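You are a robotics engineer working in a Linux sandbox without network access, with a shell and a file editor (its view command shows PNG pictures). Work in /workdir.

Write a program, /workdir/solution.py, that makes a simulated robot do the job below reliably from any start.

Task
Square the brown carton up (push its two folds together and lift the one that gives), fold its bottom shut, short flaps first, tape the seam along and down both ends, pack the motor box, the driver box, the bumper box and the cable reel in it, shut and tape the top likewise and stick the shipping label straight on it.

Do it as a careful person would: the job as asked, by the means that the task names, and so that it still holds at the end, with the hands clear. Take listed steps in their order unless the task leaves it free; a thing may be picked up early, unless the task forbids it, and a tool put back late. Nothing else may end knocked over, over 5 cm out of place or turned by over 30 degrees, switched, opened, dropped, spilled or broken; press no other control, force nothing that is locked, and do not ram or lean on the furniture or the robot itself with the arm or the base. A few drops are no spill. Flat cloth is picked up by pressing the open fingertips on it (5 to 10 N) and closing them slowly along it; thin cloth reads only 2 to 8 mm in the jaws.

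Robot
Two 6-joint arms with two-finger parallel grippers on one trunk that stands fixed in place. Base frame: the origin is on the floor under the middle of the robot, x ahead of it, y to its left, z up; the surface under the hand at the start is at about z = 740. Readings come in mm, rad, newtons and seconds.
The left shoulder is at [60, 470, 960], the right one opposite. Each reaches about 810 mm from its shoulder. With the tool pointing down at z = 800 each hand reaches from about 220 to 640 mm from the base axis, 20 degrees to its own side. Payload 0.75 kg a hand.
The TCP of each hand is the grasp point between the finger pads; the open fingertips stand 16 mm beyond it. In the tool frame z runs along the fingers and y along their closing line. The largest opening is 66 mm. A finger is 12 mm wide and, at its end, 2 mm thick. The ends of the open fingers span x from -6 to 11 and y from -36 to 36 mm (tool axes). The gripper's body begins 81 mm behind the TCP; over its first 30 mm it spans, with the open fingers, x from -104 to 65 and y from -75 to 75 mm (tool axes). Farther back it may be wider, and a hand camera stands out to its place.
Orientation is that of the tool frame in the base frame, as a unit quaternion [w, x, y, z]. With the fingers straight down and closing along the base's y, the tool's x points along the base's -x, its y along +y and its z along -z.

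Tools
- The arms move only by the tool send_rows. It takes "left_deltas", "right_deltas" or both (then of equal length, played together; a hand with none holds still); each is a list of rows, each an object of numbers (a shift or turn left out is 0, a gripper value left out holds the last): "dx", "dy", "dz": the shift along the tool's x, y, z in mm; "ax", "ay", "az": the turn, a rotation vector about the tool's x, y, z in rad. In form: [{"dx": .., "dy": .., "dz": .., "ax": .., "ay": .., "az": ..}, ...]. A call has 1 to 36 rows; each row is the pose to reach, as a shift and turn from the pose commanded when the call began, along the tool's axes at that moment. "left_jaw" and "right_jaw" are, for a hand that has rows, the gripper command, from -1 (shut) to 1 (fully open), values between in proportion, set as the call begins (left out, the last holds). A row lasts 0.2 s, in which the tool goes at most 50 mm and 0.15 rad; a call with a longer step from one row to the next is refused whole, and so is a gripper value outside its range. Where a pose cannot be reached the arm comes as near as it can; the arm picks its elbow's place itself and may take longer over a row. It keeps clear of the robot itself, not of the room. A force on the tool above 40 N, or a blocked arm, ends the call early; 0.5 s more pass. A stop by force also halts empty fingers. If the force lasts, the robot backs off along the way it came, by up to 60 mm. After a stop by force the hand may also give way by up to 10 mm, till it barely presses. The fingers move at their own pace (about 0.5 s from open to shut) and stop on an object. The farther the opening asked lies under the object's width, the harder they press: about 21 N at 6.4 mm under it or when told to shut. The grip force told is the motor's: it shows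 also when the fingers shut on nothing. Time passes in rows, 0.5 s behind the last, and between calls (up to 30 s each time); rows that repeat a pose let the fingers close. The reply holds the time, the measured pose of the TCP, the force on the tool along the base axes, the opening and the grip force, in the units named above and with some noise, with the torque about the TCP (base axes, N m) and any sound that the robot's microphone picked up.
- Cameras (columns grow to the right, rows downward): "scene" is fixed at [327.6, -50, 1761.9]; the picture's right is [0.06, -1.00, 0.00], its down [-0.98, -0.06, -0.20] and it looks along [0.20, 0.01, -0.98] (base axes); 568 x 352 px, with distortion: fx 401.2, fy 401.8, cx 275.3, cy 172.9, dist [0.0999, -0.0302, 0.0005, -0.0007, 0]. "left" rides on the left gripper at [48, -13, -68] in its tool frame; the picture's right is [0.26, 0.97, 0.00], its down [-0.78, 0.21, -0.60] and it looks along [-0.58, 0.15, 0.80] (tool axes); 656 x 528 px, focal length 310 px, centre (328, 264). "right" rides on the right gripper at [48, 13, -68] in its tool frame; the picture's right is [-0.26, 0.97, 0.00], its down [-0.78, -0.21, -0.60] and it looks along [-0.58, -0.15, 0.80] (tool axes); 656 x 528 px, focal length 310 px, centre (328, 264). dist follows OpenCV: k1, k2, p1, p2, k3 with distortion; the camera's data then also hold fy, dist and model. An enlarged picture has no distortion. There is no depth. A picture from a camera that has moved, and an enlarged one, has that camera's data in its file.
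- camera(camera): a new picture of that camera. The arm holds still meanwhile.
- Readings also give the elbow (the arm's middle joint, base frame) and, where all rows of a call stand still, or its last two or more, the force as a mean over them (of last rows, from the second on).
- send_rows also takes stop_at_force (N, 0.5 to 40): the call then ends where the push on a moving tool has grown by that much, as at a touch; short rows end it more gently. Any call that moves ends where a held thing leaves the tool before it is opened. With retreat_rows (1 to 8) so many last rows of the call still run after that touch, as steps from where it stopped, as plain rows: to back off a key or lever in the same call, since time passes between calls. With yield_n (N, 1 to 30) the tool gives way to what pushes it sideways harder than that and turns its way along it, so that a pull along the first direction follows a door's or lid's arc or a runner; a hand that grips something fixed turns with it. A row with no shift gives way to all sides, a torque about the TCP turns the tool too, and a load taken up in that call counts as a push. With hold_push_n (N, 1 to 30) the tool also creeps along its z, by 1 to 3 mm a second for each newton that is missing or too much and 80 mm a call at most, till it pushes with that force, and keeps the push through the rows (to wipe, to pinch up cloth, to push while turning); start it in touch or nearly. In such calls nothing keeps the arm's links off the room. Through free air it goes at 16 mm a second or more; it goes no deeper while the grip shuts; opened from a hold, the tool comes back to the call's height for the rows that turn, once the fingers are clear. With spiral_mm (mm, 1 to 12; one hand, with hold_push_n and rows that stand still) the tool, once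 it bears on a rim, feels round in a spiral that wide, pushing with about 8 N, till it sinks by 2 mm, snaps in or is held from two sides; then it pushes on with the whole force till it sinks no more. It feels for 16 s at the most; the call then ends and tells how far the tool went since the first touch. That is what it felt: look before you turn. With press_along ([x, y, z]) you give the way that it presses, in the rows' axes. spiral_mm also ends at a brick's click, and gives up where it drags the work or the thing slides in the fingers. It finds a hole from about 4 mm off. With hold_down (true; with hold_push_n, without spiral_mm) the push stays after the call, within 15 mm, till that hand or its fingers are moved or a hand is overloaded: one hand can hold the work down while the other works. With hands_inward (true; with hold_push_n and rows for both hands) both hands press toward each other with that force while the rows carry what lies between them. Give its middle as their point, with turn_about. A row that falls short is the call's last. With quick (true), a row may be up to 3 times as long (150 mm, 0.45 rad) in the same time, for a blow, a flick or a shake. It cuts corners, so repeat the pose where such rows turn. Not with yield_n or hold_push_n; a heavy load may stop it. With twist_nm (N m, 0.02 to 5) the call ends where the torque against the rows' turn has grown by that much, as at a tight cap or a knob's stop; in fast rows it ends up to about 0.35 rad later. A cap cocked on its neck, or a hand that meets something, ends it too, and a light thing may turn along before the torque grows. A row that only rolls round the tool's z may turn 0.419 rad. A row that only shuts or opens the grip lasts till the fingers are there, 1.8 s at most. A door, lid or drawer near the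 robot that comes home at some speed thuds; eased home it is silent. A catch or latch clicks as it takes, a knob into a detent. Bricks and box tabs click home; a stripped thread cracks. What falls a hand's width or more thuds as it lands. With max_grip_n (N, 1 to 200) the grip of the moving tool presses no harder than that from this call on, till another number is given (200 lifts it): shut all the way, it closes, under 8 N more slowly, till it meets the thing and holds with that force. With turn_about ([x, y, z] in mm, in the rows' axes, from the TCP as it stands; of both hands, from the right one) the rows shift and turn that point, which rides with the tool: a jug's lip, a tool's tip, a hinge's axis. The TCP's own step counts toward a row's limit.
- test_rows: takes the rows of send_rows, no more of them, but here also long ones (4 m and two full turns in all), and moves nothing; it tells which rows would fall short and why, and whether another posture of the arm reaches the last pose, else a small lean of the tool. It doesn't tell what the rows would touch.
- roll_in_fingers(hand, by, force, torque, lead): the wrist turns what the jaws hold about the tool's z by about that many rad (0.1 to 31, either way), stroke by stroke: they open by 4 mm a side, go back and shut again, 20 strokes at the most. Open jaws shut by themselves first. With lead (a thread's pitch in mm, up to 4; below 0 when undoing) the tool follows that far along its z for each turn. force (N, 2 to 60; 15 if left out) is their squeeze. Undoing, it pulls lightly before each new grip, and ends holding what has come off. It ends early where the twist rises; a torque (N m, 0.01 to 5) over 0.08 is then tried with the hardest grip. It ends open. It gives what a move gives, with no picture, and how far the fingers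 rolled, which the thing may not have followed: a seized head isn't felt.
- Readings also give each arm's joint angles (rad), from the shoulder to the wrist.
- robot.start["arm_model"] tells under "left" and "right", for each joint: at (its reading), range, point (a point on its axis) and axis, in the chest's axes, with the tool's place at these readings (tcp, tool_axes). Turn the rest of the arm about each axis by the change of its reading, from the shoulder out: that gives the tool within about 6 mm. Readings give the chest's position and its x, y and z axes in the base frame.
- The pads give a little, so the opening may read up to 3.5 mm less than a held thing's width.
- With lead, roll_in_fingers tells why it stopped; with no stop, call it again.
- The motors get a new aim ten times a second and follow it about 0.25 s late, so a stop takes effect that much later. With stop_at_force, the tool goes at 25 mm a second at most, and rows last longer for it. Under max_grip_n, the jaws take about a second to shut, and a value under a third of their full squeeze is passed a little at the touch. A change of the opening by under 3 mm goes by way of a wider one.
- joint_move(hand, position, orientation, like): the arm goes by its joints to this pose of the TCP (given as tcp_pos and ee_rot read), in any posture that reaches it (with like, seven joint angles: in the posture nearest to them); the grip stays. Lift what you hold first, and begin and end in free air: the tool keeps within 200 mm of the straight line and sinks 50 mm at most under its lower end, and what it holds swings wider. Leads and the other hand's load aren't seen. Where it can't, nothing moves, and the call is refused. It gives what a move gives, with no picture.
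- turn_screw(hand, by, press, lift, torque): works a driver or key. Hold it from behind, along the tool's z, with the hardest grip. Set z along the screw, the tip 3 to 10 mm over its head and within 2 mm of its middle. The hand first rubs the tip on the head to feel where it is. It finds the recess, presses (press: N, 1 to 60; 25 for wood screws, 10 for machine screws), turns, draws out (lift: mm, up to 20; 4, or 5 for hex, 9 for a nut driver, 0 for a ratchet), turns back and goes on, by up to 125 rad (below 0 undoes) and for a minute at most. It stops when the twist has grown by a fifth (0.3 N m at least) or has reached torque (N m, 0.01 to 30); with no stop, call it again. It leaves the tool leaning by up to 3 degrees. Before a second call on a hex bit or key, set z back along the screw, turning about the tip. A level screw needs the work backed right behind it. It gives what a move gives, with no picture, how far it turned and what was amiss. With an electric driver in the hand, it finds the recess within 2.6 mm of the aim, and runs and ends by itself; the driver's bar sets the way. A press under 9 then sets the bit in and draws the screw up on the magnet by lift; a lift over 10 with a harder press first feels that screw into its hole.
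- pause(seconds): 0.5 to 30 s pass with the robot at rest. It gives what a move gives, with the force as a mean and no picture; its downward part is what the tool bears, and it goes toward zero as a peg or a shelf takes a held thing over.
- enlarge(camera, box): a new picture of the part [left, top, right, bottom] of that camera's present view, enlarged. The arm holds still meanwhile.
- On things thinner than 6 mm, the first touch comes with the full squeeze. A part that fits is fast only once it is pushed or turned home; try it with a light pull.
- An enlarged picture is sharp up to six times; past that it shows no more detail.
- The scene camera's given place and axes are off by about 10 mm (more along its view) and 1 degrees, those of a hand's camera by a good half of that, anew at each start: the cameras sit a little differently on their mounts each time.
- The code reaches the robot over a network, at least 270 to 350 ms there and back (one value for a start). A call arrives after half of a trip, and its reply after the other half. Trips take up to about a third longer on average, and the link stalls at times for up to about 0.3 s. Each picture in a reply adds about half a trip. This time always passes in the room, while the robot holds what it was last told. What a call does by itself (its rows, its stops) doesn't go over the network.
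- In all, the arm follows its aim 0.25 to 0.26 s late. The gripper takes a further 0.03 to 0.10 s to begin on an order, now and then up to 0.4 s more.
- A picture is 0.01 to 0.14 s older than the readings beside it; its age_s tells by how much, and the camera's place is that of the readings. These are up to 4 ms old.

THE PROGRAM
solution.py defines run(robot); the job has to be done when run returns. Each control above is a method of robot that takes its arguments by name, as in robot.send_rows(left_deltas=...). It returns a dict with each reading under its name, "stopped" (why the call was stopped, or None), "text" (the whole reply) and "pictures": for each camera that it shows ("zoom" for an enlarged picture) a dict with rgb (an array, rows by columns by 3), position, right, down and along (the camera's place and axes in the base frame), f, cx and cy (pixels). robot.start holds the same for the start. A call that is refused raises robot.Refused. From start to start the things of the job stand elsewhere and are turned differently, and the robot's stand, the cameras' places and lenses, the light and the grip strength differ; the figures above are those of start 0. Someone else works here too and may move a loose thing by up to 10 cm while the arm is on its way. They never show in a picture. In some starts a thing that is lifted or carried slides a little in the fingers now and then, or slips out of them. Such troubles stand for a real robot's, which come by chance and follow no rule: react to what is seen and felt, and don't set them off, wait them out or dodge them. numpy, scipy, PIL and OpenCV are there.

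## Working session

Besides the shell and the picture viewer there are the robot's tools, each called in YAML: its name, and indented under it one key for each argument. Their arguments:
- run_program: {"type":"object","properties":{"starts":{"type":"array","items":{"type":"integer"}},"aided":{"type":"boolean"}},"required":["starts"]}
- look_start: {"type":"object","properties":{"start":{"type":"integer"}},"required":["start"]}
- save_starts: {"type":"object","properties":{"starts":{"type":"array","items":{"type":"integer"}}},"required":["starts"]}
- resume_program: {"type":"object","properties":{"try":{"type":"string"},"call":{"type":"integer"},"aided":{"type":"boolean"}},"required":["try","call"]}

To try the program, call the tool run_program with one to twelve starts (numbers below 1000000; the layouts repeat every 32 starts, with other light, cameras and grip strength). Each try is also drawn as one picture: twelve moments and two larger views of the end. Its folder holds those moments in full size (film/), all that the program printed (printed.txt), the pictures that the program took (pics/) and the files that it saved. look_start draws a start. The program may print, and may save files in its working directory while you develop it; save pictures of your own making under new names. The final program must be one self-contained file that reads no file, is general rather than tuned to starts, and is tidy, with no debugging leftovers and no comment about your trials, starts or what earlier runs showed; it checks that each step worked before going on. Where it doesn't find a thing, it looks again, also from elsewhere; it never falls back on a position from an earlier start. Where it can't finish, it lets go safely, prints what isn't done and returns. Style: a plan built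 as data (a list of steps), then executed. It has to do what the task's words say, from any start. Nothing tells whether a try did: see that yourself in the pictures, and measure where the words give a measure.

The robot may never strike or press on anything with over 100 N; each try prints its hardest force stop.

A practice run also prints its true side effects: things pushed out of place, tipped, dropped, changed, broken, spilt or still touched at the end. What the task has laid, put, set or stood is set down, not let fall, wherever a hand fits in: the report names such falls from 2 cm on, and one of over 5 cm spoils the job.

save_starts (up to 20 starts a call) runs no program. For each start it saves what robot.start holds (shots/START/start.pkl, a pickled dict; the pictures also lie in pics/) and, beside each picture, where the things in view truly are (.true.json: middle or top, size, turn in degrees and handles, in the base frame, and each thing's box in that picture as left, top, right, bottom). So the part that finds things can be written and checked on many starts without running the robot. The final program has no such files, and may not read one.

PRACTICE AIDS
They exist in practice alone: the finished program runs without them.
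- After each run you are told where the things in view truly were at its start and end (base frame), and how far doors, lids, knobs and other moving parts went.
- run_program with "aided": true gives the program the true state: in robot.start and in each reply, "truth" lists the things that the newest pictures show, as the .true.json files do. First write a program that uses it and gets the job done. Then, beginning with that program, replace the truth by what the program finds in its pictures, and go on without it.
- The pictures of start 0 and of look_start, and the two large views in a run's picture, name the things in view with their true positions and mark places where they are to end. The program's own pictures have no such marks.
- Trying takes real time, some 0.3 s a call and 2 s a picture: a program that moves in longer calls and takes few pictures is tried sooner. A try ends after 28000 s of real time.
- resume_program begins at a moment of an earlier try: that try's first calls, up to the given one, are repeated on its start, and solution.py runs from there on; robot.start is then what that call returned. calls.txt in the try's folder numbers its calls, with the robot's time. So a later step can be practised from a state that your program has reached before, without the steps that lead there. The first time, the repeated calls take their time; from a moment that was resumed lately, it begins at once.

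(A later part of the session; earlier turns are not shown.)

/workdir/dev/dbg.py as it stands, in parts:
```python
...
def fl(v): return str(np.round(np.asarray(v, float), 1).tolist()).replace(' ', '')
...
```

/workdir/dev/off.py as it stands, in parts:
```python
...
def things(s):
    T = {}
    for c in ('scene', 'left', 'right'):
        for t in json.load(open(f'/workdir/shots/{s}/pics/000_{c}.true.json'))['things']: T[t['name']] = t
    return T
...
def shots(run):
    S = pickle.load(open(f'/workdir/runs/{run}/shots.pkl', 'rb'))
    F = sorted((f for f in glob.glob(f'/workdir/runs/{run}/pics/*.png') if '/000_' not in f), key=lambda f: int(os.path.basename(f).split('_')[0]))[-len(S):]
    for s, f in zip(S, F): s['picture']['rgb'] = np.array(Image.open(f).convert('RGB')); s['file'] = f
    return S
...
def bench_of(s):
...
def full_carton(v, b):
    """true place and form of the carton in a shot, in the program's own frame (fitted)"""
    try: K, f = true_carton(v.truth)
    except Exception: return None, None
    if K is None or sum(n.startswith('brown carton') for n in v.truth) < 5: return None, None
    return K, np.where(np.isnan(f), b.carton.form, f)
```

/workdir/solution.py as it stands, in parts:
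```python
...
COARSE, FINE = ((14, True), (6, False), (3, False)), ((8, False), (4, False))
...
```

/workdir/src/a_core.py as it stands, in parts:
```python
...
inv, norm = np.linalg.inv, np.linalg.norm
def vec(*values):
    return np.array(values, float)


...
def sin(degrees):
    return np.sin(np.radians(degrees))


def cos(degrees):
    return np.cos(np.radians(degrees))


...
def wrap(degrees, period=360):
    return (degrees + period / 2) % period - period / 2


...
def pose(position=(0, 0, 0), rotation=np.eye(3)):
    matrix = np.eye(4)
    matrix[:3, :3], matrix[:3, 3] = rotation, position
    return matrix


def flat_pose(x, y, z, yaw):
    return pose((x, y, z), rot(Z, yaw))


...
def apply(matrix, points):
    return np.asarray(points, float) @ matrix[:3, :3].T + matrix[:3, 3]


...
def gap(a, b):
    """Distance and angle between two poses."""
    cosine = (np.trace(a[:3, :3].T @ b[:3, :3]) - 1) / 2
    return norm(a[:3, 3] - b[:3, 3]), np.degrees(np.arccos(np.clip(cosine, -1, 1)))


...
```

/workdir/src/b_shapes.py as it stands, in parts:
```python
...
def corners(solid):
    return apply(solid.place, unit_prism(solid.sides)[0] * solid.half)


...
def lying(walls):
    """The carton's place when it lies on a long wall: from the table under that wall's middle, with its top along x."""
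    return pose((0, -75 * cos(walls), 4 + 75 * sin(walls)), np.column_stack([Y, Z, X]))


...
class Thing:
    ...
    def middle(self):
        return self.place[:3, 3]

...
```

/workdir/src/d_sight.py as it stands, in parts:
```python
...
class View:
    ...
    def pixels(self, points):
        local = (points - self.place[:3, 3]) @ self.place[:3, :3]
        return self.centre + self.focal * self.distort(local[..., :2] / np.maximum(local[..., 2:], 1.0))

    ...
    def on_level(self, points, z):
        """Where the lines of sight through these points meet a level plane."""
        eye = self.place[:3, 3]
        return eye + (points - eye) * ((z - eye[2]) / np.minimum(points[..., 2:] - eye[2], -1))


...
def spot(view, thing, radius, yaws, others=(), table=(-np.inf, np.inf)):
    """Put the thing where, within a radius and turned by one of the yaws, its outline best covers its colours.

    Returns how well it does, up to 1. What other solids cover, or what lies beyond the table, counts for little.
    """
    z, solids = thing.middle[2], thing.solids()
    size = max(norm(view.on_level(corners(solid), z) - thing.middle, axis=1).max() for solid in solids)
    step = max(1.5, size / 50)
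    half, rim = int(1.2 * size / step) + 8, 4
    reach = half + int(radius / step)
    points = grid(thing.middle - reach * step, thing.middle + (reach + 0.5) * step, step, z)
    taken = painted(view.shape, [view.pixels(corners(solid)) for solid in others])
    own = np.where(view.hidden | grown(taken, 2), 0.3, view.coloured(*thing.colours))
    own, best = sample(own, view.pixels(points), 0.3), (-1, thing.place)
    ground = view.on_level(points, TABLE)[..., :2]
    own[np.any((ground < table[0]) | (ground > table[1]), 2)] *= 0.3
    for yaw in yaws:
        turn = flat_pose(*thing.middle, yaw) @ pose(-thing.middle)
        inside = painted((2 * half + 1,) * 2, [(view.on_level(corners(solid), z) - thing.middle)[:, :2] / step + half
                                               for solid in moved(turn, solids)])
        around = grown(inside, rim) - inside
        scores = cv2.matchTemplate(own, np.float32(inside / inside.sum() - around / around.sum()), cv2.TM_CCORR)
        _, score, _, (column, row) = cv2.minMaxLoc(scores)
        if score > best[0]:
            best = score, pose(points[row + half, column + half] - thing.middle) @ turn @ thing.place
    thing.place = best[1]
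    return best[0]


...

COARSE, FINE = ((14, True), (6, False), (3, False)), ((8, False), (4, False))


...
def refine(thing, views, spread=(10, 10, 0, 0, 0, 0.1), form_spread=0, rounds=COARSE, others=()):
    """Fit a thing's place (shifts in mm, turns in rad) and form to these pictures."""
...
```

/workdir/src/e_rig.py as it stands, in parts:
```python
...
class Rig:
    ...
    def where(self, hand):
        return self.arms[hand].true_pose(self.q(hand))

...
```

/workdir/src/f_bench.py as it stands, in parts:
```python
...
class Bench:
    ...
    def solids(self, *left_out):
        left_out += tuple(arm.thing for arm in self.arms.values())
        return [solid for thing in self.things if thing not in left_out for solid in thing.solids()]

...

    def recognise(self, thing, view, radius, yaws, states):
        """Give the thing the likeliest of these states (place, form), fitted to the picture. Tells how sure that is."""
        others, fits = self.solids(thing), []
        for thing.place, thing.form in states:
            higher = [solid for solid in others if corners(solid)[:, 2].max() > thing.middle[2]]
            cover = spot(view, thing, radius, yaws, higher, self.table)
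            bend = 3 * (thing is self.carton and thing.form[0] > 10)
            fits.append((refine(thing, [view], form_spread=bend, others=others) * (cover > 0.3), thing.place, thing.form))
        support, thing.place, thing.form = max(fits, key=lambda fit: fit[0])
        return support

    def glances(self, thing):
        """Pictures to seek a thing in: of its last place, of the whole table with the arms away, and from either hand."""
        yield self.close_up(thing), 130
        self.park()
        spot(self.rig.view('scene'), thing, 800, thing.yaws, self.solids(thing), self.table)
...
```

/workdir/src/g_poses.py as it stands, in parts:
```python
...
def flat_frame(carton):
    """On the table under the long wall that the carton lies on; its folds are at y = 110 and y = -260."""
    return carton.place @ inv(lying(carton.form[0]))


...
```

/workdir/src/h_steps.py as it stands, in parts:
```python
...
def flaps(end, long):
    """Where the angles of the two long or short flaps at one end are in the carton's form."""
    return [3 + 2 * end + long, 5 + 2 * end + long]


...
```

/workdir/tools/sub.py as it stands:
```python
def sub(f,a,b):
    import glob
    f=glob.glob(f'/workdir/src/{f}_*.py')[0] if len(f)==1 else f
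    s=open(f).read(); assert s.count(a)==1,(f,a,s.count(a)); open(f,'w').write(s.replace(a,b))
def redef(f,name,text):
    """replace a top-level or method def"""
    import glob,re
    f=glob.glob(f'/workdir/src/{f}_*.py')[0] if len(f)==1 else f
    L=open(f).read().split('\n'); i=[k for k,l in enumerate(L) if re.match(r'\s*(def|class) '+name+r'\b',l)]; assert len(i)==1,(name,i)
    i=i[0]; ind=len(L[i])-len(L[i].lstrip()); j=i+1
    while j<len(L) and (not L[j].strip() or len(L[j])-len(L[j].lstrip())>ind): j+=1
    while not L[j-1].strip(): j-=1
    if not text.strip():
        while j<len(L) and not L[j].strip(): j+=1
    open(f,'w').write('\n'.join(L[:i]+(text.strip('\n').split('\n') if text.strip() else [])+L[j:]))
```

```bash
cd /workdir && python3 - <<'E'
exec(open('tools/sub.py').read())
sub('d',"own[np.any((ground < table[0]) | (ground > table[1]), 2)] *= 0.3","own[np.any((ground < table[0]) | (ground > table[1]), 2)] *= 1 if 'red' in thing.colours else 0.3")
redef('f','recognise','''
    def recognise(self, thing, view, radius, yaws, states):
        """Give the thing the likeliest of these states (place, form), fitted to the picture. Tells how sure that is."""
        others, fits = self.solids(thing), []
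        bend = 4 * (np.ptp([form for _, form in states], axis=0) > 0)
        for (thing.place, thing.form), near in itertools.product(states, (True, False)):
            higher = [solid for solid in others if corners(solid)[:, 2].max() > thing.middle[2]]
            if not near:
                spot(view, thing, radius, yaws, higher, self.table)
            support = refine(thing, [view], form_spread=bend, rounds=NEAR_BY if near else COARSE, others=others)
            fits.append((support * (spot(view, thing, 0, [0], higher, self.table) > 0.25), thing.place, thing.form))
        support, thing.place, thing.form = max(fits, key=lambda fit: fit[0])
        self.fits = fits
        return support
''')
sub('d',"COARSE, FINE = ((14, True), (6, False), (3, False)), ((8, False), (4, False))","COARSE, FINE = ((14, True), (6, False), (3, False)), ((8, False), (4, False))\nNEAR_BY = ((14, False), (6, False), (3, False))")
E
cat > tools/bench.py <<'E'
# perception benchmark: bench.py mode runs...
exec(open('/workdir/dev/off.py').read())
import warnings; warnings.simplefilter('ignore')
mode=sys.argv[1]; rng=np.random.default_rng(0)
def truth_of(t,v,b):
    if t is b.carton:
        K,f=full_carton(v,b)
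        if K is None: return None
        f[1:]=np.array([0,51,90])[np.abs(f[1:,None]-(0,51,90)).argmin(1)]; return K,f
    x=v.truth.get('red tape gun' if t is b.gun else 'shipping label' if t is b.feeder else t.name)
    if not x or x.get('tilt'): return None
    P=flat_pose(*x['centre'],x.get('yaw') or 0)
    if t is b.gun: P=P@pose((36.5,9.5,0))
    elif t is b.feeder: P=P@flat_pose(0,0,.5,90)
    elif x['size'][0]<x['size'][1]: P=P@flat_pose(0,0,0,90)
    return P,t.form
for run in sys.argv[2:]:
    S=shots(run); res={}; off=None; t0=time.time()
    for k,sh in enumerate(S):
        if sh['camera']!='scene' or sh['by'].startswith(('survey','take_stock','peek','<list')): continue
        b,v=bench_of(sh); c=v.on_level(apply(v.place,Z*500),800)
        t=min([x for x in b.things],key=lambda x:norm(v.pixels(np.mean([corners(s).mean(0) for s in x.solids()],0))-vec(*v.shape[::-1])/2))
        if (mode[0]=='c')!=(t is b.carton): continue
        T=truth_of(t,v,b)
        if T is None: continue
        t.place,t.form=T; s0=refine(t,[v],rounds=((16,False),*FINE) if off is None else FINE,others=b.solids(t)) if off is None else 0
        if off is None: off=t.middle-T[0][:3,3]
        t.place=pose(off)@T[0]; s0=refine(t,[v],rounds=((12,False),*FINE),others=b.solids(t)); ref=t.place
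        for kind,d,a in (('near',8,3),('far',100,30)):
            ang=rng.uniform(0,360); P=flat_pose(*(ref[:3,3]+vec(d*cos(ang),d*sin(ang),0)),rng.uniform(-a,a))@pose(rotation=ref[:3,:3])
            sup=b.recognise(t,v,130,t.yaws,[(P,T[1])]); e=norm(t.middle-ref[:3,3]); y=abs(wrap(gap(t.place,ref)[1],180 if t is b.carton or 'box' in t.name else 360))*(t.name!='cable reel')
            if t.name=='motor box': y=abs(wrap(y,90))
            ok=e<2.5 and y<2; res.setdefault((t.name[-6:],kind),[]).append((ok,sup))
            if not ok or sup<.55: print(f'   {run} pic {k+1} {sh["by"].split(":")[0]} {t.name} {kind} e{e:.0f} y{y:.0f} sup {sup:.2f} ref {s0:.2f}')
    print(run,f'{time.time()-t0:.0f}s',' '.join(f'{k[0]}/{k[1]} {sum(o for o,_ in r)}/{len(r)} min{min([s for o,s in r if o] or [0]):.2f}' for k,r in res.items()),flush=True)
E
cat > tools/par.sh <<'E'
#!/bin/bash
# par.sh "cmd" args... : run cmd on the args in two halves
C=$1; shift; A=("$@"); a=(); b=(); for i in "${!A[@]}"; do (( i % 2 )) && b+=("${A[$i]}") || a+=("${A[$i]}"); done
$C "${a[@]}" > /tmp/p0.txt 2>&1 & $C "${b[@]}" > /tmp/p1.txt 2>&1; wait; cat /tmp/p0.txt /tmp/p1.txt
E
chmod +x tools/par.sh; tools/par.sh "python3 tools/bench.py c" 066_start{35,33,34,45,37,40,49,50} 065_start10
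```

```text
066_start35 14s carton/near 44/44 min0.61 carton/far 44/44 min0.60
066_start34 9s carton/near 28/28 min0.71 carton/far 28/28 min0.71
066_start37 3s carton/near 8/8 min0.95 carton/far 8/8 min0.94
066_start49 3s carton/near 9/9 min0.83 carton/far 9/9 min0.82
065_start10 9s carton/near 25/25 min0.66 carton/far 25/25 min0.67
066_start33 8s carton/near 24/24 min0.66 carton/far 24/24 min0.66
   066_start45 pic 48 find_folded brown carton far e18 y70 sup 0.23 ref 0.86
066_start45 6s carton/near 19/19 min0.77 carton/far 18/19 min0.74
066_start40 5s carton/near 15/15 min0.75 carton/far 15/15 min0.75
066_start50 2s carton/near 5/5 min0.84 carton/far 5/5 min0.81
```

```bash
cd /workdir && tools/par.sh "python3 tools/bench.py g" 066_start{35,33,34,45,37,40,49,50} 065_start10 | grep "^   " ; cat > /tmp/t5.py <<'E'
exec(open('/workdir/dev/off.py').read())
import warnings; warnings.simplefilter('ignore')
# hand-camera confirms, and form estimates
for run in sys.argv[1:]:
    S=shots(run); o=''
    for k,sh in enumerate(S):
        by=sh['by'].split(':')[0]
        if by=='confirm':
            b,v=bench_of(sh); t=min(b.things[3:],key=lambda t:norm(t.middle-b.rig.where(sh['camera'])[:3,3])); p=t.place
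            s=b.recognise(t,v,12,[0],[(t.place,t.form)]); o+=f' {k+1}{t.name[0]}:{s:.2f}/{gap(p,t.place)[0]:.0f}'
        if by in ('find_lying','find_folded'):
            b,v=bench_of(sh); c=b.carton; K,f=full_carton(v,b)
            if K is None or gap(K,c.place)[1]>30: continue
            if by=='find_lying': fl=flat_frame(c); st=[(fl@lying(w),vec(w,*[0]*8)) for w in (2,30,55,80,95)]; w=[0]
            else:
                e=int(np.sign(c.place[2,2])); w=flaps(e,c.form[flaps(e,True)[0]]>20); st=[]
                for a in ((0,30,51,90) if w[0]%2==0 else itertools.product((0,50,88),repeat=2)): ff=c.form.copy(); ff[w]=a; st.append((c.place,ff))
            s=b.recognise(c,v,130,c.yaws,st); o+=f'\n   {k+1} {by} {s:.2f} est {c.form[w]} true {f[w]} '+str(np.round(np.reshape([x[0] for x in b.fits],(-1,2)).max(1),2).tolist())
    print(run,o)
E
tools/par.sh "python3 /tmp/t5.py" 066_start{35,33,34,45,37,40,49,50} | cut -c1-170
```

```text
   066_start35 pic 76 pack motor box far e14 y0 sup 0.58 ref 0.94
   066_start35 pic 79 pack motor box far e3 y0 sup 0.73 ref 0.97
   066_start35 pic 83 pack motor box far e3 y5 sup 0.65 ref 0.98
   066_start35 pic 95 pack driver box near e15 y3 sup 0.85 ref 0.83
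   066_start35 pic 95 pack driver box far e8 y0 sup 0.83 ref 0.83
   066_start34 pic 27 clear_the_way driver box near e0 y0 sup 0.00 ref 0.85
   066_start34 pic 27 clear_the_way driver box far e81 y6 sup 0.00 ref 0.85
   066_start34 pic 28 clear_the_way motor box far e1 y3 sup 0.88 ref 0.94
   066_start34 pic 29 clear_the_way driver box near e8 y2 sup 0.00 ref 0.00
   066_start34 pic 29 clear_the_way driver box far e100 y26 sup 0.00 ref 0.00
   066_start34 pic 46 find_square motor box far e2 y3 sup 0.94 ref 0.88
   066_start34 pic 66 find_folded motor box far e3 y1 sup 0.82 ref 0.88
   065_start10 pic 27 pack driver box far e6 y0 sup 0.98 ref 0.96
   065_start10 pic 57 stick_label tape gun near e8 y3 sup 0.00 ref 0.00
   065_start10 pic 57 stick_label tape gun far e103 y16 sup 0.00 ref 0.00
   065_start10 pic 63 stick_label tape gun near e8 y2 sup 0.00 ref 0.00
   065_start10 pic 63 stick_label tape gun far e103 y11 sup 0.00 ref 0.00
   065_start10 pic 69 stick_label tape gun near e8 y2 sup 0.00 ref 0.00
   065_start10 pic 69 stick_label tape gun far e100 y25 sup 0.00 ref 0.00
066_start35  25m:0.87/0 29b:0.96/1
   35 find_lying 0.96 est [2.1] true [2.] [0.96, 0.76, 0.51, 0.56, 0.48]
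   39 find_lying 0.90 est [92.1] true [92.3] [0.3, 0.52, 0.38, 0.84, 0.9]
   45 find_folded 0.85 est [86.8  1.1] true [88.1 -0. ] [0.77, 0.61, 0.6, 0.73, 0.59, 0.61, 0.85, 0.7, 0.74]
   48 find_folded 0.92 est [87.8 88.9] true [87.6 93.1] [0.71, 0.66, 0.67, 0.65, 0.7, 0.7, 0.86, 0.91, 0.92]
   51 find_folded 0.92 est [88.  88.7] true [87.6 93.7] [0.62, 0.67, 0.67, 0.66, 0.72, 0.71, 0.86, 0.92, 0.92]
   54 find_folded 0.90 est [88.1 49.6] true [87.4 93.6] [0.6, 0.66, 0.65, 0.65, 0.68, 0.69, 0.86, 0.9, 0.9]
   57 find_folded 0.80 est [51.7 52.7] true [52.3 52.2] [0.52, 0.46, 0.8, 0.57] 61t:0.94/1
   64 find_folded 0.96 est [89.8 88.2] true [90.3 90.3] [0.53, 0.46, 0.76, 0.96]
   69 find_folded 0.72 est [88.4 90.7] true [90.2 90.3] [0.5, 0.51, 0.66, 0.72] 77m:1.00/13 80m:0.98/1 86b:0.98/2 92d:1.00/1 98c:0.79/1
   106 find_folded 0.86 est [91.   1.1] true [91.2  0.2] [0.77, 0.65, 0.64, 0.76, 0.65, 0.64, 0.86, 0.75, 0.75]
   109 find_folded 0.92 est [92.1 50.6] true [90.9 89.9] [0.68, 0.72, 0.74, 0.65, 0.72, 0.71, 0.85, 0.92, 0.91]
066_start34  25d:1.00/1 33b:0.97/1
   42 find_lying 0.95 est [2.6] true [2.] [0.95, 0.8, 0.58, 0.57, 0.25]
   44 find_lying 0.83 est [92.7] true [92.2] [0.53, 0.53, 0.32, 0.81, 0.83]
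   52 find_folded 0.85 est [93.4  0.4] true [92.7  0. ] [0.75, 0.66, 0.69, 0.72, 0.64, 0.66, 0.85, 0.76, 0.78]
   55 find_folded 0.87 est [87.7 89.3] true [92.1 91.7] [0.57, 0.69, 0.69, 0.67, 0.77, 0.78, 0.73, 0.84, 0.87]
   58 find_folded 0.82 est [52.1 52.6] true [52.3 52.2] [0.48, 0.69, 0.82, 0.64] 60t:0.72/1 62t:0.93/1
   65 find_folded 0.93 est [90.1 87.4] true [90.4 90.4] [0.45, 0.38, 0.63, 0.93] 69t:0.92/1
   72 find_folded 0.96 est [89.7 88.5] true [90.4 90.4] [0.47, 0.37, 0.63, 0.96]
066_start37  23c:0.00/2 25b:1.00/1 29c:0.99/0 33m:0.99/1
   39 find_lying 0.96 est [2.8] true [2.] [0.96, 0.63, 0.54, 0.51, 0.39]
   41 find_lying 0.96 est [2.3] true [2.] [0.96, 0.51, 0.44, 0.41, 0.46]
   43 find_lying 0.97 est [2.3] true [2.] [0.97, 0.57, 0.51, 0.47, 0.46]
066_start49  25m:0.96/1 29b:0.97/2
   35 find_lying 0.98 est [2.4] true [2.] [0.98, 0.6, 0.53, 0.52, 0.55]
   37 find_lying 0.87 est [92.6] true [92.2] [0.46, 0.57, 0.3, 0.87, 0.85]
   40 find_lying 0.81 est [93.] true [92.7] [0.47, 0.44, 0.47, 0.81, 0.81]
   43 find_lying 0.81 est [93.] true [92.7] [0.43, 0.46, 0.29, 0.79, 0.81]
   46 find_lying 0.74 est [91.3] true [92.7] [0.4, 0.43, 0.27, 0.72, 0.74]
   47 find_lying 0.67 est [93.1] true [92.7] [0.4, 0.27, 0.34, 0.39, 0.67]
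066_start33  25m:0.84/0
   31 find_lying 0.99 est [2.3] true [2.] [0.99, 0.6, 0.22, 0.47, 0.54]
   33 find_lying 0.86 est [93.] true [92.2] [0.4, 0.45, 0.37, 0.67, 0.86]
   42 find_folded 0.80 est [89.5  1. ] true [89.3  0. ] [0.72, 0.63, 0.63, 0.69, 0.61, 0.62, 0.8, 0.7, 0.71]
   51 find_folded 0.81 est [89.7 45.8] true [88.9 88.9] [0.56, 0.69, 0.67, 0.62, 0.73, 0.72, 0.7, 0.81, 0.79]
   54 find_folded 0.85 est [89.1 49.6] true [88.5 88.9] [0.77, 0.83, 0.8, 0.71, 0.77, 0.75, 0.79, 0.85, 0.85]
   55 find_folded 0.79 est [86.6 89.3] true [88.9 88.9] [0.52, 0.46, 0.59, 0.68, 0.61, 0.76, 0.72, 0.65, 0.79]
   62 find_folded 0.80 est [53.1 51.3] true [52.2 52.2] [0.37, 0.61, 0.8, 0.7] 64t:0.00/1 66t:0.92/1
   69 find_folded 0.93 est [90.7 85.2] true [90.3 90.3] [0.39, 0.66, 0.7, 0.93] 73t:0.91/1
   76 find_folded 0.94 est [89.8 87.6] true [90.3 90.3] [0.34, 0.54, 0.73, 0.94] 80t:0.93/0
   83 find_folded 0.93 est [89.4 88.7] true [90.3 90.3] [0.39, 0.54, 0.74, 0.93]
066_start45  23m:0.99/0 27b:0.68/1 31c:0.91/0
   40 find_lying 0.88 est [1.8] true [2.] [0.88, 0.66, 0.39, 0.62, 0.64]
   42 find_lying 0.86 est [92.8] true [92.3] [0.39, 0.38, 0.43, 0.85, 0.86]
   48 find_folded 0.77 est [90.5  0.5] true [91. -0.] [0.66, 0.38, 0.26, 0.67, 0.51, 0.54, 0.77, 0.6, 0.61]
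   53 find_folded 0.92 est [90.1 87.5] true [90.5 92.5] [0.56, 0.59, 0.61, 0.61, 0.66, 0.66, 0.86, 0.92, 0.92]
   56 find_folded 0.88 est [90.1 50.3] true [90.3 93. ] [0.52, 0.59, 0.58, 0.58, 0.64, 0.62, 0.82, 0.88, 0.87]
   59 find_folded 0.87 est [89.3 87.7] true [90.2 93. ] [0.55, 0.58, 0.57, 0.6, 0.64, 0.63, 0.83, 0.86, 0.87]
066_start40  25d:1.00/1
   31 find_lying 0.90 est [2.4] true [2.] [0.9, 0.57, 0.26, 0.42, 0.46]
   33 find_lying 0.97 est [92.1] true [92.2] [0.46, 0.23, 0.32, 0.86, 0.97]
   39 find_folded 0.86 est [50.1  1.4] true [91.9  0. ] [0.84, 0.71, 0.67, 0.86, 0.71, 0.71, 0.85, 0.71, 0.69]
   42 find_folded 0.86 est [87.5  1.2] true [92.2  0. ] [0.82, 0.66, 0.66, 0.85, 0.69, 0.67, 0.86, 0.69, 0.7]
   45 find_folded 0.88 est [50.3  1.4] true [92.5  0. ] [0.84, 0.68, 0.66, 0.88, 0.69, 0.67, 0.87, 0.68, 0.71]
066_start50  25b:0.98/0
   35 find_lying 0.97 est [3.1] true [2.] [0.97, 0.66, 0.46, 0.49, 0.5]
   37 find_lying 0.79 est [92.7] true [92.2] [0.6, 0.5, 0.47, 0.37, 0.79]
```

```bash
cd /workdir && wc -l src/*.py && ls tools dev
```

```text
  112 src/a_core.py
  134 src/b_shapes.py
  156 src/c_arm.py
  252 src/d_sight.py
  136 src/e_rig.py
  154 src/f_bench.py
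  211 src/g_poses.py
  495 src/h_steps.py
   66 src/i_plan.py
 1716 total
dev:
coll.py
dbg.py
dbg_old.py
exp.py
fithid.py
fitservo.py
lay.py
layouts.pkl
lib.py
off.py
old_all.py
old_core.py
stubs.py
xtape.py

tools:
bench.py
dry.py
dry_old.py
last.sh
layouts.py
lg.sh
mk.sh
mko.sh
mont.py
par.sh
pp.sh
sub.py
sum.sh
```

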